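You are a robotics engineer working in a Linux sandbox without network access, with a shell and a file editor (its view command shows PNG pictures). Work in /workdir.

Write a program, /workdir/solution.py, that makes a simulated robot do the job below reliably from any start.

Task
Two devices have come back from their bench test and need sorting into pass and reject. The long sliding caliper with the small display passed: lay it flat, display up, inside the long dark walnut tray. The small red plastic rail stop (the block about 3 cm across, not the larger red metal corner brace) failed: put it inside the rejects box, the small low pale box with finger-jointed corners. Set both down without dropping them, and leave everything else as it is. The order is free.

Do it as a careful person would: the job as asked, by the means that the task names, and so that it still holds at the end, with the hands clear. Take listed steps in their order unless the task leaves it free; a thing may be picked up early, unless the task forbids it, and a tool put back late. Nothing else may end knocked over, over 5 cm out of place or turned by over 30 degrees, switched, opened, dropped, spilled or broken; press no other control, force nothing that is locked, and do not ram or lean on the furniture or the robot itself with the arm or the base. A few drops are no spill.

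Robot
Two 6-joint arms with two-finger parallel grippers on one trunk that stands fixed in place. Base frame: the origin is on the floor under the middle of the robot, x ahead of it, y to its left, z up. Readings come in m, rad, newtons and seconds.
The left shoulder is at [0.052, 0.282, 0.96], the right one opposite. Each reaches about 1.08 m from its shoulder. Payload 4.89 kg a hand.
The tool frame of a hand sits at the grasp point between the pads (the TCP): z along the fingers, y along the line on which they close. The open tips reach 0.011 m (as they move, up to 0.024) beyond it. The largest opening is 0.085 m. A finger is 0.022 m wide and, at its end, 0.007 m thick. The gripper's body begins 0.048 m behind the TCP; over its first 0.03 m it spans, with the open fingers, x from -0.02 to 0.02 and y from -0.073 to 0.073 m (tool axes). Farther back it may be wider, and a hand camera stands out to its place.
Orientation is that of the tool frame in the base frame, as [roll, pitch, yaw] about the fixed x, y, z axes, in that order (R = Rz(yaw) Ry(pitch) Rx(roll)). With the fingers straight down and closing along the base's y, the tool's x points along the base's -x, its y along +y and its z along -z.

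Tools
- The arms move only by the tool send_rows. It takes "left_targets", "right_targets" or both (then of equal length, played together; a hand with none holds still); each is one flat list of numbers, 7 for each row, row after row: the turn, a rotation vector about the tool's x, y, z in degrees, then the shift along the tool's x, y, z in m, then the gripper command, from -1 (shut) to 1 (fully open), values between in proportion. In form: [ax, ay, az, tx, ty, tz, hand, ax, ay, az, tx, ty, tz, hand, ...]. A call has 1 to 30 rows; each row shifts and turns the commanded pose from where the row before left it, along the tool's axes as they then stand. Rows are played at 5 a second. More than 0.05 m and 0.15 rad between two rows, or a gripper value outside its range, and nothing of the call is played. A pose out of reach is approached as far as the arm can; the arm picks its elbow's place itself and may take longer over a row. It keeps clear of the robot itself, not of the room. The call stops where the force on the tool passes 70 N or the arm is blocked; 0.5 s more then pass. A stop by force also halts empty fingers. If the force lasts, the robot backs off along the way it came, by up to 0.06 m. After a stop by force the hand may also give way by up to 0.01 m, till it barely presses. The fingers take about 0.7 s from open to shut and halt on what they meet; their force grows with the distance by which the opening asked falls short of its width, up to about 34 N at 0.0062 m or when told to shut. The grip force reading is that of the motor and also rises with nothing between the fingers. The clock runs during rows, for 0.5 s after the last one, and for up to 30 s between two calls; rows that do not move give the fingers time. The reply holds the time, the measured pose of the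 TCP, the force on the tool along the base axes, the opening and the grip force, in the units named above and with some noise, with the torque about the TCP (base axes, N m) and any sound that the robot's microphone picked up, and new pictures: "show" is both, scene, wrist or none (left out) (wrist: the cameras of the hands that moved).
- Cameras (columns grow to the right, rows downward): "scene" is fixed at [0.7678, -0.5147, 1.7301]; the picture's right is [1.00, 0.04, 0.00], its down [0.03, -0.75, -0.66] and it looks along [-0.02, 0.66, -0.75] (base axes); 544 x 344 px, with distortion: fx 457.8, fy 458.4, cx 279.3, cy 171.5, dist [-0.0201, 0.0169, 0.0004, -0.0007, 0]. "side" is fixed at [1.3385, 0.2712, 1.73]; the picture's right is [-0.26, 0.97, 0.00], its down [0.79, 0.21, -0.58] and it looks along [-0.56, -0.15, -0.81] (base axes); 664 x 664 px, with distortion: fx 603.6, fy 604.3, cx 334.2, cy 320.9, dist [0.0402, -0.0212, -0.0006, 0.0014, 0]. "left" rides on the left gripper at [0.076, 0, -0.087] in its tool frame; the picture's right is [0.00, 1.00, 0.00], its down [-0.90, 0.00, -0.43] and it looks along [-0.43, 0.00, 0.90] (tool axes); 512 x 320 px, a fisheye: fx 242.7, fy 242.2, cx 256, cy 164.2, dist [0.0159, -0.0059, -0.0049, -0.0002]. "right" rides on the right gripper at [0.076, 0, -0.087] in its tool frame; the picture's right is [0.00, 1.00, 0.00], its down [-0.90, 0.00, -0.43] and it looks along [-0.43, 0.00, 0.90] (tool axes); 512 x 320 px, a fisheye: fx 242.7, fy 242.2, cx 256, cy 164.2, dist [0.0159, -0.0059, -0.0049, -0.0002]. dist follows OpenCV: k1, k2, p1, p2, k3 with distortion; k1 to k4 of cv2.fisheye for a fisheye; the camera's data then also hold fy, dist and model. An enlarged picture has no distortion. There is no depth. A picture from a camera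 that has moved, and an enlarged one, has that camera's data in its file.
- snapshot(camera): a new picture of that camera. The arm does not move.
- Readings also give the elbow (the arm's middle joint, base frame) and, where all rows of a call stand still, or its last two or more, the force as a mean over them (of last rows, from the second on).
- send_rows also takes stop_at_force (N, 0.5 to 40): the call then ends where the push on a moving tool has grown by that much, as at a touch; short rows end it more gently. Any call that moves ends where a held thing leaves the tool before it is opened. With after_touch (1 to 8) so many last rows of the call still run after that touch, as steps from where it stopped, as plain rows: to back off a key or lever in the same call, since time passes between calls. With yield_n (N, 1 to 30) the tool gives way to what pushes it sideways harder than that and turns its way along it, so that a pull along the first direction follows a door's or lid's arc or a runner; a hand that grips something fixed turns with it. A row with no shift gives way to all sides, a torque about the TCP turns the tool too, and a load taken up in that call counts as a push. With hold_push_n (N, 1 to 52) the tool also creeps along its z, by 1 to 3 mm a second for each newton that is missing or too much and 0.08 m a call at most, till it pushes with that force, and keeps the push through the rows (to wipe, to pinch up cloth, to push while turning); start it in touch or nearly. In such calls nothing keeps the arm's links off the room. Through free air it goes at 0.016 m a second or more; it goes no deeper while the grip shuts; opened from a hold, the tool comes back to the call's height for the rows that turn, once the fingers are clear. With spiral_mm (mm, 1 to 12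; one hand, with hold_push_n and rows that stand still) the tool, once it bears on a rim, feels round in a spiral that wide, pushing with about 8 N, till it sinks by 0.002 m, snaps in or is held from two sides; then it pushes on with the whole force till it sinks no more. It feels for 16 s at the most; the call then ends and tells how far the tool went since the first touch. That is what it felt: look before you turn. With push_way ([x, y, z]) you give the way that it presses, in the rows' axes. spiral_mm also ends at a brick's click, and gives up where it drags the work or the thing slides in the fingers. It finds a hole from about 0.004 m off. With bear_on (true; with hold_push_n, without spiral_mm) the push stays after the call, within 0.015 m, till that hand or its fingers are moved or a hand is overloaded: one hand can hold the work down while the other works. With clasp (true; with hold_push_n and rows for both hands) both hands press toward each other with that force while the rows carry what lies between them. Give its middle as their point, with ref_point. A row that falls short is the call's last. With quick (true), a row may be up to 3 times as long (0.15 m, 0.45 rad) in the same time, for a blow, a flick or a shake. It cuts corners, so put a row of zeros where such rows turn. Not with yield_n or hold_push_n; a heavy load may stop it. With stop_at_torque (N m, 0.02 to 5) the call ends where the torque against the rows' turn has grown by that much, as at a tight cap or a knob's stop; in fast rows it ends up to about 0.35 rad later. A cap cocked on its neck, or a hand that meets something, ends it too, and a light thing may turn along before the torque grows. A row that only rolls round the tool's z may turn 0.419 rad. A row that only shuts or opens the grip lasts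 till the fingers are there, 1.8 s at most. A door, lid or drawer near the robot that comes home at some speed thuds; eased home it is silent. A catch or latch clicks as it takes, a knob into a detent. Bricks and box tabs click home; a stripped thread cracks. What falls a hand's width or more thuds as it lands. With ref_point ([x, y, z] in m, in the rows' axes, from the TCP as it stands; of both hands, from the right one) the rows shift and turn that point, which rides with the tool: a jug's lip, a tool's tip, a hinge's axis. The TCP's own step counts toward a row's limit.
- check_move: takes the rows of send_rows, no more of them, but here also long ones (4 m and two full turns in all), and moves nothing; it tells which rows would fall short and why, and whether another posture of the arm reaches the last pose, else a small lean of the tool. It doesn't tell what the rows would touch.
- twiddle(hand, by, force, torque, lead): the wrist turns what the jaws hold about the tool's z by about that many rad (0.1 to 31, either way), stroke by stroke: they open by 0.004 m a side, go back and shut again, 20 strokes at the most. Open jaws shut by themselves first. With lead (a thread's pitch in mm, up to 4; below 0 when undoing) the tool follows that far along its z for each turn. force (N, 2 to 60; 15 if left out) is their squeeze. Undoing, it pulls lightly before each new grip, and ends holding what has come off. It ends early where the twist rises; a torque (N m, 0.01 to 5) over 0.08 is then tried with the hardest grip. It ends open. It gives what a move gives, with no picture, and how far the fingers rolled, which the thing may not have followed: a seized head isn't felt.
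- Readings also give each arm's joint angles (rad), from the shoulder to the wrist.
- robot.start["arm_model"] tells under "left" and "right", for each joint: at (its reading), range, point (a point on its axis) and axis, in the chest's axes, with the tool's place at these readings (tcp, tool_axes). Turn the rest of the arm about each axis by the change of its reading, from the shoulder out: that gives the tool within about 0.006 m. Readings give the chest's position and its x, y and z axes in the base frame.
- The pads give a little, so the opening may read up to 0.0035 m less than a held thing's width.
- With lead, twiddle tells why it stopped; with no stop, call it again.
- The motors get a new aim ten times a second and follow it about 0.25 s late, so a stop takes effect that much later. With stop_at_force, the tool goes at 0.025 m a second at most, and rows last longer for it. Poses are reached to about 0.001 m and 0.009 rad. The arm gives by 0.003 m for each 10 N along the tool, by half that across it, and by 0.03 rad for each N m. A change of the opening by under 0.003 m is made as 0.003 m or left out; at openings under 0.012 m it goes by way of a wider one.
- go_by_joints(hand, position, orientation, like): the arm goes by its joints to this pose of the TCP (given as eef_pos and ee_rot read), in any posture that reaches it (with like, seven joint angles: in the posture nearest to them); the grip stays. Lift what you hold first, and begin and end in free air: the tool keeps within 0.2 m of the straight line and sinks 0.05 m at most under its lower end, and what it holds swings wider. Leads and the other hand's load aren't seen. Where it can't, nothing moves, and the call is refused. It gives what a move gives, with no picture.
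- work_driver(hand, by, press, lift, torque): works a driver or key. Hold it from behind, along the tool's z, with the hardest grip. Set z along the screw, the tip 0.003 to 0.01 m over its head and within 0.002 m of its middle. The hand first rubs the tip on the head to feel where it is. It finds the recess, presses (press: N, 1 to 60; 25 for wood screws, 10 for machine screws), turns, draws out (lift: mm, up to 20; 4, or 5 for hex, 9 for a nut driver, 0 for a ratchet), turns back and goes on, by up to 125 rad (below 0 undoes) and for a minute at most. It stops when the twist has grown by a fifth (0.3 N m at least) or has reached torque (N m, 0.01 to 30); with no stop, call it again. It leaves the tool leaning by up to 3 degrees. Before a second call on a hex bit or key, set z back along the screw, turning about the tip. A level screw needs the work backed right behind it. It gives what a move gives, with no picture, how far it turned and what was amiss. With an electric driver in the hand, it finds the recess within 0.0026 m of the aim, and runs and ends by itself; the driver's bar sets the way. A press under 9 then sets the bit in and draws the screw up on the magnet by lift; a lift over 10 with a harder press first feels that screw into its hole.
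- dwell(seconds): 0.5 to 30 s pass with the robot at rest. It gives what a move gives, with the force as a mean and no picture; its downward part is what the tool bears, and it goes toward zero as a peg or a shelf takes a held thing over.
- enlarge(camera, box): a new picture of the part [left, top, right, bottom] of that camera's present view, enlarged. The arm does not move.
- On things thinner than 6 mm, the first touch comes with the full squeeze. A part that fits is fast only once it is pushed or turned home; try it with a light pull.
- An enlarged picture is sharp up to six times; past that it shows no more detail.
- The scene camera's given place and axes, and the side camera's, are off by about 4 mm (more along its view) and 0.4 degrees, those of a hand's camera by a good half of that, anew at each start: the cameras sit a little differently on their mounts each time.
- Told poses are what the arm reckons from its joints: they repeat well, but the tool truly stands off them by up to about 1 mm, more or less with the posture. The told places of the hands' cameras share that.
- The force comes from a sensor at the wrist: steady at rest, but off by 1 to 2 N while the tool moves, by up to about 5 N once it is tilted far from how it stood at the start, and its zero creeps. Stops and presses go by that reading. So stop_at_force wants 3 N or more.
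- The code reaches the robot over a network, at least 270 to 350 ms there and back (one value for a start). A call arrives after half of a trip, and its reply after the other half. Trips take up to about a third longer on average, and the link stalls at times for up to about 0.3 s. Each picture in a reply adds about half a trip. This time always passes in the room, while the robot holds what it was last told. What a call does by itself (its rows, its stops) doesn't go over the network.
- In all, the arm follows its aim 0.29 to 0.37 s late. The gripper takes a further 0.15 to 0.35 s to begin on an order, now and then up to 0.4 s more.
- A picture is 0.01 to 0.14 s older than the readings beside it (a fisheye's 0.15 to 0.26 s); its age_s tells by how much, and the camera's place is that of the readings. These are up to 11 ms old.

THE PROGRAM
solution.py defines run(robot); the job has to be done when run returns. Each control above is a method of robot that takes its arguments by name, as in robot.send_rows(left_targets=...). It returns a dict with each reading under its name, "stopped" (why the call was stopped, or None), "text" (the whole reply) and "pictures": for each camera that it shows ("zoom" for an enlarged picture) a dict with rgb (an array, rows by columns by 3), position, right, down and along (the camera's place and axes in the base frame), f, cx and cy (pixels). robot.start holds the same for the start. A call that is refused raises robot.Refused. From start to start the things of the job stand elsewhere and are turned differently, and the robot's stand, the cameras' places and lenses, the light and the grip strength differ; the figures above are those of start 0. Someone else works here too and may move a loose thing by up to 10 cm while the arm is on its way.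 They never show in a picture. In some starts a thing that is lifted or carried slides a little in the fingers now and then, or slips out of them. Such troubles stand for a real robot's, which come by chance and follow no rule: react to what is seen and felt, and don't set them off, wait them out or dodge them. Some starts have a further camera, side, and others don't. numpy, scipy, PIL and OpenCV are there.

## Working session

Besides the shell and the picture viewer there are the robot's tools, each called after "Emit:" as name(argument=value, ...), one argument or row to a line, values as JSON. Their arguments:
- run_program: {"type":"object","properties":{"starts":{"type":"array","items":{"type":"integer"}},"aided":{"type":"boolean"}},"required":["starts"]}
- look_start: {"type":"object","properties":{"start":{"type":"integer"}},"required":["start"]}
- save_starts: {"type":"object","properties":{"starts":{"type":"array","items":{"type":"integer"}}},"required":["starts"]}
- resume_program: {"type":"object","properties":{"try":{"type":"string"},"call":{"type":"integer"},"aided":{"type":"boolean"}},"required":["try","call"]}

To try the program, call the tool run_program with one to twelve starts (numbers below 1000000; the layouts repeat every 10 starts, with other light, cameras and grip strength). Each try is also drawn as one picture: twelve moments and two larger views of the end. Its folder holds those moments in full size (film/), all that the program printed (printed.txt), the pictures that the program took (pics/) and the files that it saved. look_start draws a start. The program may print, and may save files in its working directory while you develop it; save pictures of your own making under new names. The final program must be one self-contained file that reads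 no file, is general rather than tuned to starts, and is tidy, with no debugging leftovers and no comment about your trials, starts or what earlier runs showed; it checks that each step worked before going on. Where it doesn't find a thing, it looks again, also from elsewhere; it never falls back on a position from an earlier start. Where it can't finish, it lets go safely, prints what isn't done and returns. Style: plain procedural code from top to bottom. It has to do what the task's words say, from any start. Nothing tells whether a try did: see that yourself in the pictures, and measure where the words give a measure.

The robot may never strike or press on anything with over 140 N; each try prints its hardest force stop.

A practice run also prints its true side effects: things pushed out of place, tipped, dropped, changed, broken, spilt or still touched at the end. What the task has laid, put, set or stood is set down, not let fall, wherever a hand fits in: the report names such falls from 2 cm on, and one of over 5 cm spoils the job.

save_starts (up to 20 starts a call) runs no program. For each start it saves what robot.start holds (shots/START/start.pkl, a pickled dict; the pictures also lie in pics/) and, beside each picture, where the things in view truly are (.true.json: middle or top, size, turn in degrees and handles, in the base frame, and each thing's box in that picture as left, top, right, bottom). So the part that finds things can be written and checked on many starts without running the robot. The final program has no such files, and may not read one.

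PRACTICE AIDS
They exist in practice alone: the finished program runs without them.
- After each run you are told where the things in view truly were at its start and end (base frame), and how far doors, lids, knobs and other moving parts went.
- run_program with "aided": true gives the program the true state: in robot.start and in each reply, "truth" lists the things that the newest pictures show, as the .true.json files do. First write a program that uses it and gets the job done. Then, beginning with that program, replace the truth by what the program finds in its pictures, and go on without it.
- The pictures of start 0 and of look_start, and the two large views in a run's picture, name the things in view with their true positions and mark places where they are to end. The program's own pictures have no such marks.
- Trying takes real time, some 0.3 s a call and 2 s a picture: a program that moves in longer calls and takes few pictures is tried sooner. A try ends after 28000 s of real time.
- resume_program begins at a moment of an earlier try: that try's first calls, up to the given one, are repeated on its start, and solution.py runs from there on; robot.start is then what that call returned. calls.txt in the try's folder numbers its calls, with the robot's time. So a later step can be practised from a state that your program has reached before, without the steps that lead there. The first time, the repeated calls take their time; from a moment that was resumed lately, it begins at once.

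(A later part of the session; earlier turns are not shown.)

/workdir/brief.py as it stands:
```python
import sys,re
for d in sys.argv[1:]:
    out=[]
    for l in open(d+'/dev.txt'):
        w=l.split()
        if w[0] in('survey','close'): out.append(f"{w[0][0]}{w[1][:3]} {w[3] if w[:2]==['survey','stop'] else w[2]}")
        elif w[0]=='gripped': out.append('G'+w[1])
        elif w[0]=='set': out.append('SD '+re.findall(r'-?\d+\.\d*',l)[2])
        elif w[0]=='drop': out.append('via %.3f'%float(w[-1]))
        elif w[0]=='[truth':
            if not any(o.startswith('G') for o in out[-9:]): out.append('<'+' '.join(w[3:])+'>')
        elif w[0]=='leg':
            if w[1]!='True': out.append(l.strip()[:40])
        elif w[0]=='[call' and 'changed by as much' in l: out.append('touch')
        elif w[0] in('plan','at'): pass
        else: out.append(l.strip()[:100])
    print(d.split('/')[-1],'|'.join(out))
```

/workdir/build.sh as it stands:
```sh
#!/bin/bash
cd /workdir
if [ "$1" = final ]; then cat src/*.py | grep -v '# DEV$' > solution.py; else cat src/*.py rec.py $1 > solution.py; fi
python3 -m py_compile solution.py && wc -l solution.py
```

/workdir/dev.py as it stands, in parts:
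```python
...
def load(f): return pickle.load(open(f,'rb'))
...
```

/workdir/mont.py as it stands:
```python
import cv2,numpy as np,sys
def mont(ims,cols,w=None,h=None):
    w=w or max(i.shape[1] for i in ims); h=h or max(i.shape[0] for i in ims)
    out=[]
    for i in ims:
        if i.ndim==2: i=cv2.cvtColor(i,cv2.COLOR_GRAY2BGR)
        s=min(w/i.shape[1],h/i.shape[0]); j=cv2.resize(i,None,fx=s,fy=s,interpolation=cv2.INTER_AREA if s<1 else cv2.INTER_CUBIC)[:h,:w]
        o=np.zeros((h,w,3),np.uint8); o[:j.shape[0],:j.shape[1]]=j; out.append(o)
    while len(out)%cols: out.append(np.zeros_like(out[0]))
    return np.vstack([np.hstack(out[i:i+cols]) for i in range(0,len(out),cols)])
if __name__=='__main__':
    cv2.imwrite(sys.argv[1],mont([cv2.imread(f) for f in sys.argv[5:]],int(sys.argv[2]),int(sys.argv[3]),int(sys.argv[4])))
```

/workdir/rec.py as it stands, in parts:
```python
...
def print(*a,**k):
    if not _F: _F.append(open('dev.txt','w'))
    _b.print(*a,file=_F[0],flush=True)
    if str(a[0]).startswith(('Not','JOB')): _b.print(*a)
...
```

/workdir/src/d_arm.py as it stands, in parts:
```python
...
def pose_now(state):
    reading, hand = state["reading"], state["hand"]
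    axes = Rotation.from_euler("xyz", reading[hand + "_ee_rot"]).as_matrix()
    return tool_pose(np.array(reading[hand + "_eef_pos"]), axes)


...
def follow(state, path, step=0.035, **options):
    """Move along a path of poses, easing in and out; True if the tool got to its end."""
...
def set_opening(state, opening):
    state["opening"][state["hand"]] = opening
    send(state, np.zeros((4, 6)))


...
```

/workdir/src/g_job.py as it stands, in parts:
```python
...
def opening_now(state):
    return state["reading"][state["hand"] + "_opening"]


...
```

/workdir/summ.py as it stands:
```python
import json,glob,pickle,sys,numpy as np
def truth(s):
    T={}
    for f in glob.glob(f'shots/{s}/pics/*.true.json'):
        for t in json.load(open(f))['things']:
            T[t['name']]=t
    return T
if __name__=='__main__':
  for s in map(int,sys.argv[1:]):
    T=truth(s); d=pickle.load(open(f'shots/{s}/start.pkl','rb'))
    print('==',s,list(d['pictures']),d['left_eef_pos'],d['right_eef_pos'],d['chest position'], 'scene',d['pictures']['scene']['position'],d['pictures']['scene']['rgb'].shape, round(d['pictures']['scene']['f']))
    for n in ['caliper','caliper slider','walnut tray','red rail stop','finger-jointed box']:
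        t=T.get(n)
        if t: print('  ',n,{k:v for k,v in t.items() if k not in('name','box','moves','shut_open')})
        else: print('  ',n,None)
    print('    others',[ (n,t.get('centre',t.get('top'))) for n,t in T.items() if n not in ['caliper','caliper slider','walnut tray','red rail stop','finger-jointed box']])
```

```bash
cd /workdir; python3 brief.py runs/010_start*; cut -c1-150 runs/010_start7/dev.txt | head -30
```

```text
010_start13 stra 0.35|sbox 0.38|scal 0.49|ssto 0.0008|ccal 0.56|G0.052|via 1.047|touch|SD -0.0014|ctra 0.44|ccal 0.59|JOB caliper 111.6|stra 0.33|sbox 0.41|scal 0.1|scal 0.1|ssto 0.001|csto 0.0005|G0.032|via 0.973|cbox 0.4|touch|SD 0.0005|cbox 0.45|JOB stop 214.2|cbox 0.44|ctra 0.34|ccal 0.57
010_start19 stra 0.35|sbox 0.42|scal 0.52|ssto 0.0012|ccal 0.54|<caliper [0.906, 0.038, 0.863] 0.0 1>|G0.0525|via 1.047|touch|SD -0.0011|ctra 0.4|ccal 0.6|JOB caliper 116.2|stra 0.3|sbox 0.42|scal 0.47|ssto 0.0009|csto 0.0005|G0.0279|via 0.978|cbox 0.45|touch|SD 0.0005|cbox 0.46|JOB stop 224.2|cbox 0.47|ctra 0.3|ccal 0.52
010_start7 stra 0.36|sbox 0.44|scal 0.5|ssto 0.0015|ccal 0.59|<caliper [0.923, 0.084, 0.864] -2.0 0>|<caliper [0.896, 0.084, 0.864] -2.0 0>|G0.0|stra 0.4|sbox 0.46|scal 0.47|ssto 0.0018|ccal 0.58|G0.0519|via 1.047|touch|SD -0.0005|ctra 0.42|ccal 0.59|JOB caliper 190.8|stra 0.31|sbox 0.43|scal 0.54|ssto 0.0013|csto 0.0005|G0.0321|via 0.972|cbox 0.43|touch|SD 0.0008|cbox 0.42|JOB stop 295.9|cbox 0.43|ctra 0.33|ccal 0.56
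   survey tray 0.36 [0.9089 0.2336 0.86   6.284 ]
   survey box 0.44 [ 0.8009 -0.0504  0.86    0.2164]
   survey caliper 0.5 [ 0.7969  0.1011  0.86   -0.0112]
   survey stop 5 0.0015 [0.6532 0.0676 0.86   3.4208]
   plan [ 0.7969  0.1013  0.8909  1.5596  0.12   -0.0013] 0.051
   close caliper 0.59 [0.7969 0.0996 0.86   0.0168]
   plan [0.7969 0.1016 0.8897 1.5876 0.     0.    ] 0.051
  [truth call 23] caliper [0.923, 0.084, 0.864] -2.0 0
   at grasp [ 0.0002 -0.      0.0007 -0.003  -0.002   0.0016]
  [truth call 24] caliper [0.896, 0.084, 0.864] -2.0 0
   gripped 0.0 [1.8, 0.5, 6.4]
  [truth call 25] caliper [0.924, 0.085, 0.863] -1.0 1
   survey tray 0.4 [ 0.9075  0.2327  0.86   -0.0101]
   survey box 0.46 [ 0.8005 -0.0503  0.86    0.2164]
   survey caliper 0.47 [ 0.8625  0.0987  0.86   -0.0279]
   survey stop 4 0.0018 [0.6529 0.0677 0.86   3.4208]
   plan [ 0.8625  0.0989  0.8909  1.5429  0.12   -0.0034] 0.051
   close caliper 0.58 [ 0.863   0.0977  0.86   -0.0279]
   plan [0.863  0.0997 0.8897 1.5429 0.     0.    ] 0.051
   at grasp [ 0.0008  0.      0.0005  0.0077 -0.0011 -0.0036]
   gripped 0.0519 [-0.9, 0.3, 3.1]
   drop [0.7963 0.2615 0.8967 1.5607 0.     0.    ] via 1.0467096466321197
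  [truth call 50] caliper [0.915, 0.087, 1.005] -2.0 1
  [truth call 51] caliper [0.91, 0.09, 1.019] -2.0 1
  [truth call 52] caliper [0.868, 0.223, 1.02] -1.0 1
  [truth call 53] caliper [0.858, 0.246, 1.02] -1.0 1
   leg True 0.0519 [-0.2, -0.4, -1.6]
  [truth call 54] caliper [0.858, 0.247, 0.883] 0.0 1
  [truth call 56] caliper [0.858, 0.247, 0.869] 0.0 1
  [call 56 t=176.8] stopped: stopped in row 15 (left hand): the force on the tool changed by as much as was asked; the commanded pose now l
```

```bash
cd /workdir; cat > hook.py <<'E'
_carry=carry
_SEEN=set()
def carry(state,container,paths):
    if container not in _SEEN:
        _SEEN.add(container)
        key=int(round(abs(state['robot'].start['left_eef_pos'][0])*1e4))%4
        up,across,down=paths
        part=[up[up[:,2]<up[0,2]+0.03],up[up[:,2]<up[0,2]+0.07],np.vstack([up,across[:15]]),np.vstack([up,across[:27]])][key]
        follow(state,part[1:],0.01); print('  SLIP',key,pose_now(state).round(3))
        set_opening(state,opening_now(state)+0.014); set_opening(state,0)
        return False
    return _carry(state,container,paths)
E
./build.sh hook.py; python3 - <<'E'
from dev import *
print({s:int(round(abs(load(f'shots/{s}/start.pkl')['left_eef_pos'][0])*1e4))%4 for s in range(40)})
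E
```

```text
1038 solution.py
{0: 3, 1: 0, 2: 1, 3: 2, 4: 2, 5: 2, 6: 3, 7: 2, 8: 3, 9: 3, 10: 2, 11: 3, 12: 3, 13: 2, 14: 1, 15: 0, 16: 1, 17: 0, 18: 3, 19: 3, 20: 3, 21: 1, 22: 1, 23: 3, 24: 0, 25: 2, 26: 1, 27: 1, 28: 1, 29: 3, 30: 1, 31: 0, 32: 0, 33: 0, 34: 1, 35: 2, 36: 2, 37: 1, 38: 2, 39: 0}
```

Emit:
run_program(
  starts=[1,24,30,16,4,5,8,0],
  aided=true,
)

```text
start 1: the program ran to its end; ended at 418 s after 139 calls; force stops 0; side effects: none; picture: runs/011_start1/film.png
truly, at the start (base frame, m): caliper middle [0.858, 0.038, 0.863], turned 0.0 degrees; walnut tray middle [0.908, 0.182, 0.909], turned 0.0 degrees; red rail stop middle [0.635, -0.036, 0.875], turned -58.0 degrees; finger-jointed box top [0.938, -0.008, 0.865], turned -179.0 degrees; small plywood box middle [0.735, 0.425, 0.96], turned 0.0 degrees; plywood beam middle [0.845, 0.322, 0.897], turned 0.0 degrees; thin lath middle [0.714, -0.272, 0.866], turned 5.0 degrees; inner runner rail middle [0.795, -0.27, 0.89], slid to 0.0 (shut 0.0, open 0.14); drawer runner middle [0.796, -0.27, 0.89], turned -21.0 degrees; spruce slat middle [0.752, -0.32, 0.865], turned 13.0 degrees; stained rail middle [0.802, -0.228, 0.871], turned 0.0 degrees; caliper slider middle [0.796, 0.048, 0.868], slid to 0.016 (shut 0.0, open 0.135); tapered strip middle [0.758, -0.38, 0.869], turned 6.0 degrees
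truly, at the end (base frame, m): caliper middle [0.867, 0.192, 0.869], turned 9.0 degrees; walnut tray middle [0.908, 0.182, 0.909], turned 0.0 degrees; red rail stop middle [0.956, -0.001, 0.88], turned -19.0 degrees; finger-jointed box top [0.938, -0.008, 0.865], turned -179.0 degrees; small plywood box middle [0.735, 0.425, 0.96], turned 0.0 degrees; thin lath middle [0.714, -0.272, 0.866], turned 5.0 degrees
truly, parts that move: inner runner rail slides from 0 (shut) to 140 (open) mm: 0 at the start, 0 to 0 on the way, 0 at the end; caliper slider slides from 0 (shut) to 135 (open) mm: 16 at the start, 15.6 to 16 on the way, 15.7 at the end
JOB stop 209.5
JOB caliper 406.1

start 24: the program ran to its end; ended at 395 s after 139 calls; force stops 0; side effects: none; picture: runs/011_start24/film.png
truly, at the start (base frame, m): caliper middle [0.858, 0.088, 0.863], turned 0.0 degrees; walnut tray middle [0.908, 0.232, 0.909], turned 0.0 degrees; red rail stop middle [0.766, -0.049, 0.875], turned -140.0 degrees; finger-jointed box top [0.897, -0.006, 0.865], turned 46.0 degrees; small plywood box middle [0.735, 0.475, 0.96], turned 0.0 degrees; plywood beam middle [0.845, 0.372, 0.897], turned 0.0 degrees; caliper slider middle [0.796, 0.098, 0.868], slid to 0.016 (shut 0.0, open 0.135); thin lath middle [0.714, -0.222, 0.866], turned 5.0 degrees; spruce slat middle [0.752, -0.27, 0.865], turned 13.0 degrees; inner runner rail middle [0.795, -0.22, 0.89], slid to 0.0 (shut 0.0, open 0.14); drawer runner middle [0.796, -0.22, 0.89], turned -21.0 degrees; stained rail middle [0.802, -0.178, 0.871], turned 0.0 degrees; tapered strip middle [0.758, -0.33, 0.869], turned 6.0 degrees; finger-jointed box middle [0.897, -0.006, 0.89], turned 46.0 degrees
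truly, at the end (base frame, m): caliper middle [0.854, 0.246, 0.87], turned -1.0 degrees; walnut tray middle [0.908, 0.232, 0.909], turned 0.0 degrees; red rail stop middle [0.905, 0.005, 0.88], turned 143.0 degrees; finger-jointed box top [0.897, -0.006, 0.865], turned 46.0 degrees; small plywood box middle [0.735, 0.475, 0.96], turned 0.0 degrees; thin lath middle [0.714, -0.222, 0.866], turned 5.0 degrees; caliper slider middle [0.793, 0.257, 0.874], slid to 0.0166 (shut 0.0, open 0.135)
truly, parts that move: caliper slider slides from 0 (shut) to 135 (open) mm: 16 at the start, 16 to 16.6 on the way, 16.6 at the end; inner runner rail slides from 0 (shut) to 140 (open) mm: 0 at the start, 0 to 0 on the way, 0 at the end
JOB stop 193.6
JOB caliper 384.6

start 30: the program ran to its end; ended at 402 s after 136 calls; force stops 0; side effects: none; picture: runs/011_start30/film.png
truly, at the start (base frame, m): caliper middle [0.858, 0.088, 0.863], turned 0.0 degrees; walnut tray middle [0.908, 0.232, 0.909], turned 0.0 degrees; red rail stop middle [0.676, -0.057, 0.875], turned -45.0 degrees; finger-jointed box top [0.91, 0.038, 0.865], turned -176.0 degrees; thin lath middle [0.714, -0.222, 0.866], turned 5.0 degrees; spruce slat middle [0.752, -0.27, 0.865], turned 13.0 degrees; inner runner rail middle [0.795, -0.22, 0.89], slid to 0.0 (shut 0.0, open 0.14); drawer runner middle [0.796, -0.22, 0.89], turned -21.0 degrees; stained rail middle [0.802, -0.178, 0.871], turned 0.0 degrees; tapered strip middle [0.758, -0.33, 0.869], turned 6.0 degrees; small plywood box middle [0.735, 0.475, 0.96], turned 0.0 degrees; squat block middle [0.885, -0.25, 0.873], turned 90.0 degrees; caliper slider middle [0.796, 0.098, 0.868], slid to 0.016 (shut 0.0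, open 0.135); plywood beam middle [0.845, 0.372, 0.897], turned 0.0 degrees; clipped box side middle [0.913, -0.378, 0.902], turned -3.0 degrees
truly, at the end (base frame, m): caliper middle [0.861, 0.241, 0.87], turned 8.0 degrees; walnut tray middle [0.908, 0.232, 0.909], turned 0.0 degrees; red rail stop middle [0.917, 0.03, 0.88], turned -76.0 degrees; finger-jointed box top [0.91, 0.038, 0.865], turned -176.0 degrees; small plywood box middle [0.735, 0.475, 0.96], turned 0.0 degrees; thin lath middle [0.714, -0.222, 0.866], turned 5.0 degrees; spruce slat middle [0.752, -0.27, 0.865], turned 13.0 degrees
truly, parts that move: inner runner rail slides from 0 (shut) to 140 (open) mm: 0 at the start, 0 to 0 on the way, 0 at the end; caliper slider slides from 0 (shut) to 135 (open) mm: 16 at the start, 15.9 to 16.4 on the way, 16.3 at the end
JOB stop 200.5
JOB caliper 390.7

start 16: the program ran to its end; ended at 413 s after 138 calls; force stops 0; side effects: none; picture: runs/011_start16/film.png
truly, at the start (base frame, m): caliper middle [0.858, 0.088, 0.863], turned 0.0 degrees; walnut tray middle [0.908, 0.232, 0.909], turned 0.0 degrees; red rail stop middle [0.705, 0.096, 0.875], turned -60.0 degrees; finger-jointed box top [0.884, 0.001, 0.865], turned -141.0 degrees; small plywood box middle [0.735, 0.475, 0.96], turned 0.0 degrees; thin lath middle [0.714, -0.222, 0.866], turned 5.0 degrees; plywood beam middle [0.845, 0.372, 0.897], turned 0.0 degrees
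truly, at the end (base frame, m): caliper middle [0.856, 0.245, 0.87], turned -1.0 degrees; walnut tray middle [0.908, 0.232, 0.909], turned 0.0 degrees; red rail stop middle [0.897, 0.008, 0.881], turned -26.0 degrees; finger-jointed box top [0.884, 0.001, 0.865], turned -141.0 degrees; small plywood box middle [0.735, 0.475, 0.96], turned 0.0 degrees
truly, parts that move: caliper slider slides from 0 (shut) to 135 (open) mm: 16 at the start, 15.8 to 17 on the way, 16.8 at the end; inner runner rail slides from 0 (shut) to 140 (open) mm: 0 at the start, 0 to 0 on the way, 0 at the end
JOB stop 204.6
JOB caliper 401.4

start 4: the program ran to its end; ended at 904 s after 294 calls; force stops 0; side effects: caliper was dropped, not set down; caliper doesn't lie flat; caliper was let fall 7 cm into its place; picture: runs/011_start4/film.png
truly, at the start (base frame, m): caliper middle [0.858, 0.088, 0.863], turned 0.0 degrees; walnut tray middle [0.908, 0.232, 0.909], turned 0.0 degrees; red rail stop middle [0.766, -0.049, 0.875], turned -140.0 degrees; finger-jointed box top [0.897, -0.006, 0.865], turned 46.0 degrees; small plywood box middle [0.735, 0.475, 0.96], turned 0.0 degrees; plywood beam middle [0.845, 0.372, 0.897], turned 0.0 degrees; thin lath middle [0.714, -0.222, 0.866], turned 5.0 degrees; spruce slat middle [0.752, -0.27, 0.865], turned 13.0 degrees; inner runner rail middle [0.795, -0.22, 0.89], slid to 0.0 (shut 0.0, open 0.14); drawer runner middle [0.796, -0.22, 0.89], turned -21.0 degrees; caliper slider middle [0.796, 0.098, 0.868], slid to 0.016 (shut 0.0, open 0.135); stained rail middle [0.802, -0.178, 0.871], turned 0.0 degrees; tapered strip middle [0.758, -0.33, 0.869], turned 6.0 degrees
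truly, at the end (base frame, m): caliper middle [0.833, 0.221, 0.937], turned 8.0 degrees; walnut tray middle [0.908, 0.232, 0.909], turned 0.0 degrees; red rail stop middle [0.884, -0.035, 0.877], turned 20.0 degrees; finger-jointed box top [0.897, -0.006, 0.865], turned 46.0 degrees; small plywood box middle [0.735, 0.475, 0.96], turned 0.0 degrees; thin lath middle [0.714, -0.222, 0.866], turned 5.0 degrees; caliper slider middle [0.774, 0.203, 0.889], slid to -0.0 (shut 0.0, open 0.135)
truly, parts that move: inner runner rail slides from 0 (shut) to 140 (open) mm: 0 at the start, 0 to 0 on the way, 0 at the end; caliper slider slides from 0 (shut) to 135 (open) mm: 16 at the start, -0 to 16.3 on the way, -0 at the end
JOB stop 115.0
JOB caliper 511.9
Not done: the caliper is not in the tray.

start 5: the program ran to its end; ended at 942 s after 312 calls; force stops 0; side effects: caliper was dropped, not set down; caliper was let fall 13 cm into its place; picture: runs/011_start5/film.png
truly, at the start (base frame, m): caliper middle [0.858, 0.038, 0.863], turned 0.0 degrees; walnut tray middle [0.908, 0.182, 0.909], turned 0.0 degrees; red rail stop middle [0.817, -0.093, 0.875], turned 133.0 degrees; finger-jointed box top [0.92, -0.05, 0.865], turned 90.0 degrees; thin lath middle [0.714, -0.272, 0.866], turned 5.0 degrees; small plywood box middle [0.735, 0.425, 0.96], turned 0.0 degrees; inner runner rail middle [0.795, -0.27, 0.89], slid to 0.0 (shut 0.0, open 0.14); drawer runner middle [0.796, -0.27, 0.89], turned -21.0 degrees; spruce slat middle [0.752, -0.32, 0.865], turned 13.0 degrees; stained rail middle [0.802, -0.228, 0.871], turned 0.0 degrees; tapered strip middle [0.758, -0.38, 0.869], turned 6.0 degrees
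truly, at the end (base frame, m): caliper middle [0.864, 0.143, 0.876], turned 1.0 degrees; walnut tray middle [0.908, 0.182, 0.909], turned 0.0 degrees; red rail stop middle [0.919, -0.05, 0.879], turned -91.0 degrees; finger-jointed box top [0.92, -0.05, 0.865], turned 90.0 degrees; small plywood box middle [0.735, 0.425, 0.96], turned 0.0 degrees; thin lath middle [0.714, -0.272, 0.866], turned 5.0 degrees
truly, parts that move: inner runner rail slides from 0 (shut) to 140 (open) mm: 0 at the start, 0 to 0 on the way, 0 at the end; caliper slider slides from 0 (shut) to 135 (open) mm: 16 at the start, 7.8 to 16.4 on the way, 7.8 at the end
JOB stop 182.0
JOB caliper 552.4
Not done: the caliper is not in the tray.

start 8: the program ran to its end; ended at 277 s after 100 calls; force stops 0; side effects: caliper was dropped, not set down; caliper was let fall 15 cm into its place; picture: runs/011_start8/film.png
truly, at the start (base frame, m): caliper middle [0.858, 0.038, 0.863], turned 0.0 degrees; walnut tray middle [0.908, 0.182, 0.909], turned 0.0 degrees; red rail stop middle [0.708, -0.007, 0.875], turned -16.0 degrees; finger-jointed box top [0.828, -0.08, 0.865], turned 168.0 degrees; small plywood box middle [0.735, 0.425, 0.96], turned 0.0 degrees; plywood beam middle [0.845, 0.322, 0.897], turned 0.0 degrees; thin lath middle [0.714, -0.272, 0.866], turned 5.0 degrees; inner runner rail middle [0.795, -0.27, 0.89], slid to 0.0 (shut 0.0, open 0.14); drawer runner middle [0.796, -0.27, 0.89], turned -21.0 degrees; stained rail middle [0.802, -0.228, 0.871], turned 0.0 degrees; spruce slat middle [0.752, -0.32, 0.865], turned 13.0 degrees; finger-jointed box middle [0.828, -0.08, 0.89], turned 168.0 degrees; caliper slider middle [0.796, 0.048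, 0.868], slid to 0.016 (shut 0.0, open 0.135); tapered strip middle [0.758, -0.38, 0.869], turned 6.0 degrees
truly, at the end (base frame, m): caliper middle [0.833, 0.2, 0.87], turned 3.0 degrees; walnut tray middle [0.908, 0.182, 0.909], turned 0.0 degrees; red rail stop middle [0.799, -0.086, 0.881], turned -137.0 degrees; finger-jointed box top [0.828, -0.08, 0.865], turned 168.0 degrees; small plywood box middle [0.735, 0.425, 0.96], turned 0.0 degrees; thin lath middle [0.714, -0.272, 0.866], turned 5.0 degrees; caliper slider middle [0.771, 0.206, 0.874], slid to 0.016 (shut 0.0, open 0.135)
truly, parts that move: inner runner rail slides from 0 (shut) to 140 (open) mm: 0 at the start, 0 to 0 on the way, 0 at the end; caliper slider slides from 0 (shut) to 135 (open) mm: 16 at the start, 16 to 16 on the way, 16 at the end
JOB stop 121.7
JOB caliper 247.9

start 0: the program ran to its end; ended at 334 s after 119 calls; force stops 0; side effects: caliper was dropped, not set down; caliper was let fall 15 cm into its place; picture: runs/011_start0/film.png
truly, at the start (base frame, m): caliper middle [0.858, 0.088, 0.863], turned 0.0 degrees; walnut tray middle [0.908, 0.232, 0.909], turned 0.0 degrees; red rail stop middle [0.676, -0.057, 0.875], turned -45.0 degrees; finger-jointed box top [0.91, 0.038, 0.865], turned -176.0 degrees; thin lath middle [0.714, -0.222, 0.866], turned 5.0 degrees; small plywood box middle [0.735, 0.475, 0.96], turned 0.0 degrees; spruce slat middle [0.752, -0.27, 0.865], turned 13.0 degrees; inner runner rail middle [0.795, -0.22, 0.89], slid to 0.0 (shut 0.0, open 0.14); drawer runner middle [0.796, -0.22, 0.89], turned -21.0 degrees; stained rail middle [0.802, -0.178, 0.871], turned 0.0 degrees; tapered strip middle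 [0.758, -0.33, 0.869], turned 6.0 degrees; caliper slider middle [0.796, 0.098, 0.868], slid to 0.016 (shut 0.0, open 0.135); plywood beam middle [0.845, 0.372, 0.897], turned 0.0 degrees
truly, at the end (base frame, m): caliper middle [0.845, 0.242, 0.87], turned 2.0 degrees; walnut tray middle [0.908, 0.232, 0.909], turned 0.0 degrees; red rail stop middle [0.922, 0.015, 0.88], turned -2.0 degrees; finger-jointed box top [0.91, 0.038, 0.865], turned -176.0 degrees; small plywood box middle [0.735, 0.475, 0.96], turned 0.0 degrees; thin lath middle [0.714, -0.222, 0.866], turned 5.0 degrees; caliper slider middle [0.783, 0.25, 0.874], slid to 0.0169 (shut 0.0, open 0.135)
truly, parts that move: inner runner rail slides from 0 (shut) to 140 (open) mm: 0 at the start, 0 to 0 on the way, 0 at the end; caliper slider slides from 0 (shut) to 135 (open) mm: 16 at the start, 16 to 16.9 on the way, 16.9 at the end
JOB stop 181.6
JOB caliper 306.4
```

```bash
cd /workdir; ls; cat build.sh; wc -l src/*.py; cat src/a_head.py src/b_vision.py
```

```text
__pycache__
base_explore.py
brief.py
build.sh
dev.py
hook.py
lib0.py
maps.py
mont.py
pics
rec.py
runs
shots
slide.py
solution.py
src
start0
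summ.py
t1.py
t10.py
t11.py
t12.py
t13.py
t14.py
t15.py
t16.py
t17.py
t18.py
t2.py
t3.py
t4.py
t5.py
t6.py
t7.py
t8.py
t9.py
v
w4.npy
#!/bin/bash
cd /workdir
if [ "$1" = final ]; then cat src/*.py | grep -v '# DEV$' > solution.py; else cat src/*.py rec.py $1 > solution.py; fi
python3 -m py_compile solution.py && wc -l solution.py
   78 src/a_head.py
  137 src/b_vision.py
  141 src/c_survey.py
  167 src/d_arm.py
  161 src/e_look.py
  127 src/f_plan.py
  175 src/g_job.py
  986 total
"""Lay the caliper in the walnut tray and put the red rail stop in the rejects box.

A tool pose is [x, y, z, yaw, lean_x, lean_y]: fingers down, turned by yaw, then leant by the
rotation vector (lean_x, lean_y, 0). A thing's place is [x, y, z of what it stands on, yaw].
"""
import itertools

import cv2
import numpy as np
from scipy.optimize import least_squares
from scipy.spatial import ConvexHull
from scipy.spatial.transform import Rotation

JOBS = [("stop", "box"), ("caliper", "tray")]
BENCH = 0.86
UP = np.array([0.0, 0.0, 1.0])


def ring(channel, x0, x1, y0, y1, foot, top, sign):
    """A rectangle's four edges; the channel is higher inside for sign 1, outside for -1."""
    corners = np.array([(x0, y0), (x1, y0), (x1, y1), (x0, y1), (x0, y0)])
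    return [(channel, *corners[k:k + 2][::sign], foot, top) for k in range(4)]


# Solids as blocks (x0, x1, y0, y1, top), in each thing's own frame.
BLOCKS = {
    "tray": [(-.245, .245, -.100, -.084, .097), (-.240, .240, .084, .100, .077),
             (-.240, -.224, -.084, .084, .077), (.224, .240, -.084, .084, .077)],
    "box": [(-.075, .075, -.050, -.037, .060), (-.075, .075, .037, .050, .060),
            (-.075, -.062, -.037, .037, .060), (.062, .075, -.037, .037, .060)],
    "caliper": [(-.0255, .0255, -.0135, .0135, .016), (-.056, .180, -.008, .008, .0075),
                (-.056, -.011, -.048, .024, .007), (.023, .035, -.021, -.009, .011)],
    "stop": [(-.016, .016, -.014, .014, .008), (-.016, .016, .007, .014, .030),
             (-.016, -.009, -.014, .007, .022)],
}
# Containers: half length and half width inside, and the height of the floor.
INSIDE = {"tray": (.224, .084, .007), "box": (.062, .037, .005)}

# Outlines as edges (channel, from, to, foot, top), the channel being higher on their left.
# A camera on that side sees the edge at its foot, any other at its top.
OUTLINES = {
    "tray": ring("pale", -.224, .224, -.084, .084, .007, .097, 1)[:1]
    + ring("pale", -.224, .224, -.084, .084, .007, .075, 1)[1:]
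    + ring("light", -.245, .245, -.1, .1, 0, .097, -1)[:1],
    "box": ring("light", -.075, .075, -.05, .05, .06, .06, 1)
    + ring("light", -.062, .062, -.037, .037, .06, .06, -1),
    "caliper": ring("light", -.020, .016, -.007, .007, .016, .016, 1)
    + ring("light", -.0255, .0255, -.0135, .0135, .0075, .016, -1)
    + ring("blue", .032, .14, -.0055, .0055, .0075, .0075, 1)[::2],
}
# For each outline: grid step and yaw step (degrees) of the first search, then the usual contrast
# and the half width of its edges.
SEARCH = {"tray": (.008, 3, .5, .004), "box": (.004, 5, .2, .0017), "caliper": (.002, 8, .4, .0017)}

# How far round a surveyed spot each thing is looked for, and the score that shows it is there.
SWEEP = {"tray": .36, "box": .26, "caliper": .26, "stop": .3}
SURE = {"tray": .25, "box": .25, "caliper": .25}
RED_LEVELS = (0.2, 0.28, 0.38)

MAP_STEP, MAP_CELLS, LEVEL_STEP, LEVELS = 0.002, 210, 0.003, 86
HIGH = BENCH + 0.25
WRIST_TO_TCP, WRIST_LINK, WRIST_OFFSET, STRETCH = 0.242, 0.1, 0.134, 0.808
# Survey views: metres ahead of and left of the spot, height over HIGH, yaw and forward lean.
SURVEY = [(-.07, .10, .02, -1.2, .1), (.05, .06, 0, -1.57, 0), (-.03, .03, .05, -.6, 0),
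          (.07, .01, 0, 0, .1), (-.09, -.01, .02, 0, .2), (-.02, -.04, .04, .6, 0),
          (.04, -.05, 0, 1.57, 0), (-.06, -.10, .01, 1.2, .1)]
# Where to survey again, ahead of and left of the likeliest spot, while a thing isn't found.
LOOKOUTS = [(0, 0), (0, 0), (0, .25), (0, -.25), (-.2, 0), (.15, 0)]

# Grips on the caliper's housing: x, y, height of the tips, yaw, width, and a handicap.
CALIPER_GRIPS = [(0, .002, .0088, np.pi / 2, .051, 0), (0, .004, .0088, np.pi / 2, .051, .0005),
                 (.010, 0, .003, 0, .027, .004)]
# Turns of the fingers against the stop's faces, for cramped places.
SKEWS = (0, -.3, .3, -.55, .55)
# Leans of the fingers about their closing line, and forward tilts for reaching a far container.
LEANS = (0, -.12, .12, -.24, .24, -.36, .36)
TILTS = {"tray": (0,), "box": (0, .1, .2, .3, .4)}
HOVER, SPARE_OPENING, WIDE_OPEN = 0.05, 0.012, 0.085


# ---------------------------------------------------------------- pictures

def turn(yaw):
    return Rotation.from_rotvec(np.multiply.outer(yaw, UP)).as_matrix()


def prepare(picture, mount=None):
    """A picture with its camera's axes (mount: their correction) and its colour channels."""
    view = dict(picture)
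    left, _, right = np.linalg.svd(np.array([picture[k] for k in ("right", "down", "along")]).T)
    view["axes"] = left @ right
    if mount is not None:
        view["position"] = picture["position"] + view["axes"] @ mount[3:6]
        view["axes"] = view["axes"] @ Rotation.from_rotvec(mount[:3]).as_matrix()
    red, green, blue = np.moveaxis(picture["rgb"].astype(np.float32) + 12, 2, 0)
    view["light"] = np.log(red + green)
    view["pale"] = np.log(green) + 3 * np.log(green / red)
    view["blue"] = np.log(blue / red)
    view["red"] = np.log(red / np.maximum(green, blue))
    return view


def project(view, points):
    """Pixels of base-frame points; far outside the picture for what the lens doesn't see."""
    x, y, z = np.moveaxis((points - view["position"]) @ view["axes"], -1, 0)
    k = view.get("dist", np.zeros(5))
    if view.get("model") == "fisheye":
        radius = np.hypot(x, y) + 1e-9
        angle = np.arctan2(radius, z)
        scale = angle * np.polyval([*k[::-1], 1], angle ** 2) / radius
        a, b, seen = x * scale, y * scale, angle < 1.05
    else:
        a, b = x / np.maximum(z, 1e-3), y / np.maximum(z, 1e-3)
        r2 = a * a + b * b
        scale = 1 + r2 * (k[0] + r2 * (k[1] + r2 * k[4]))
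        a, b, seen = (a * scale + 2 * k[2] * a * b + k[3] * (r2 + 2 * a * a),
                      b * scale + 2 * k[3] * a * b + k[2] * (r2 + 2 * b * b), r2 < 2)
    pixels = np.stack([view["cx"] + view["f"] * a, view["cy"] + view.get("fy", view["f"]) * b], -1)
    return np.where(seen[..., None], pixels, -1e4)


def rays(view, pixels):
    """Base-frame directions through pixels."""
    lens = np.array([[view["f"], 0, view["cx"]], [0, view.get("fy", view["f"]), view["cy"]], [0, 0, 1]])
    undistort = cv2.fisheye.undistortPoints if view.get("model") == "fisheye" else cv2.undistortPoints
    flat = undistort(np.array(pixels, float).reshape(-1, 1, 2), lens,
                     np.array(view.get("dist", np.zeros(5)), float)).reshape(-1, 2)
    ways = np.c_[flat, np.ones(len(flat))] @ view["axes"].T
    return ways / np.linalg.norm(ways, axis=1, keepdims=True)


def plan_view(view, channel, centre, cells, step, z):
    """The channel laid out on the plane at z, indexed [x, y], cells to each side; NaN if unseen."""
    knots = np.arange(-1, cells // 2 + 2) * 4 + 1.5 - cells
    x, y = np.meshgrid(centre[0] + step * knots, centre[1] + step * knots, indexing="ij")
    pixels = project(view, np.dstack([x, y, np.full_like(x, z)])).astype(np.float32)
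    pixels = cv2.resize(pixels, None, fx=4, fy=4)[4:2 * cells + 5, 4:2 * cells + 5]
    return cv2.remap(view[channel], pixels[..., 0], pixels[..., 1], cv2.INTER_LINEAR,
                     borderValue=np.nan)


# ---------------------------------------------------------------- finding things by their outline

def match_outline(name, views, centre, z, radius, step, yaws):
    """The outline's best score and yaw for each cell of a grid round centre."""
    edges = OUTLINES[name]
    contrast, gap = SEARCH[name][2], max(SEARCH[name][3], 1.3 * step)
    cells = int(round(radius / step))
    size = 2 * cells + 1
    pad = int((max(np.hypot(*end) for edge in edges for end in edge[1:3]) + gap) / step) + 2
    layers = {(channel, height): np.array([plan_view(view, channel, centre, cells + pad, step, z + height)
                                           for view in views])
              for channel, height in {(edge[0], height) for edge in edges for height in edge[3:]}}
    grid = centre[:2] + step * (np.dstack(np.mgrid[:size, :size]) - cells)
    eyes = np.array([view["position"][:2] for view in views])
    best, best_yaw = np.full((size, size), -9.0), np.zeros((size, size))
    for yaw in yaws:
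        scores, weights, rotation = [], [], turn(yaw)[:2, :2]
        for channel, start, end, foot, top in edges:
            start, run = rotation @ start, rotation @ (end - start)
            left = np.array([-run[1], run[0]]) / np.hypot(*run)
            count = int(np.clip(np.hypot(*run) / (4 * step), 3, 12))
            along = start + np.outer((np.arange(count) + 1) / (count + 1), run)
            spots = np.rint(np.c_[along + gap * left, along - gap * left] / step).astype(int) + pad
            rises = [np.array([layer[:, i:i + size, j:j + size] - layer[:, m:m + size, n:n + size]
                               for i, j, m, n in spots])
                     for layer in [layers[channel, height] for height in sorted({foot, top})]]
            rise = rises[0]
            if foot != top:
                rise = np.where(((eyes - start) @ left)[:, None, None] > grid @ left, rise, rises[1])
            unseen = np.isnan(rise)
            rise[unseen] = 0
            weights.append(1 - unseen.mean(0, dtype=np.float32))
            scores.append((rise / (abs(rise) + contrast)).mean(0))
        scores, weights = np.array(scores), np.array(weights)
        mean = scores.sum(0) / np.maximum(weights.sum(0), 0.7 * len(edges))
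        by_view = mean + (scores - mean * weights).min(0) / 3
        score = np.sort(by_view, 0)[len(views) * 2 // 5:].mean(0)
        best_yaw[score > best] = yaw
        best = np.maximum(best, score)
    return best, best_yaw


def peaks(score, yaws, centre, z, step, count):
    """The best few places in a grid of scores, as (score, place)."""
    found = []
    score = score.copy()
    for _ in range(count):
        i, j = np.unravel_index(score.argmax(), score.shape)
        x, y = centre[:2] + step * (np.array([i, j]) - len(score) // 2)
        found.append((score[i, j], np.array([x, y, z, yaws[i, j]])))
        score[max(i - 5, 0):i + 6, max(j - 5, 0):j + 6] = -9
    return found


def refine_outline(name, views, place):
    """Settle an outline near a place on finer and finer grids; gives (score, place)."""
    step, yaw_step = SEARCH[name][0], np.radians(SEARCH[name][1]) / 2
    while step > 0.0011 or (name == "caliper" and step > 0.0006):
        step, yaw_step = step / 2, yaw_step / 2.5
        yaws = place[3] + yaw_step * np.arange(-5, 6)
        grids = match_outline(name, views, place, place[2], 5 * step, step, yaws)
        score, place = peaks(*grids, place, place[2], step, 1)[0]
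    return score, place


def find_outline(name, views, centre, radius, z):
    """The best place of a thing within radius of centre, as (score, place)."""
    step, yaw_step = SEARCH[name][:2]
    yaws = np.radians(np.arange(0, 180 if name == "box" else 360, yaw_step))
    grids = match_outline(name, views, centre, z, radius, step, yaws)
    places = [place for _, place in peaks(*grids, centre, z, step, 4)]
    if name == "tray":
        places.append(places[0] + [0, 0, 0, np.pi])
    return max((refine_outline(name, views, place) for place in places), key=lambda found: found[0])
```

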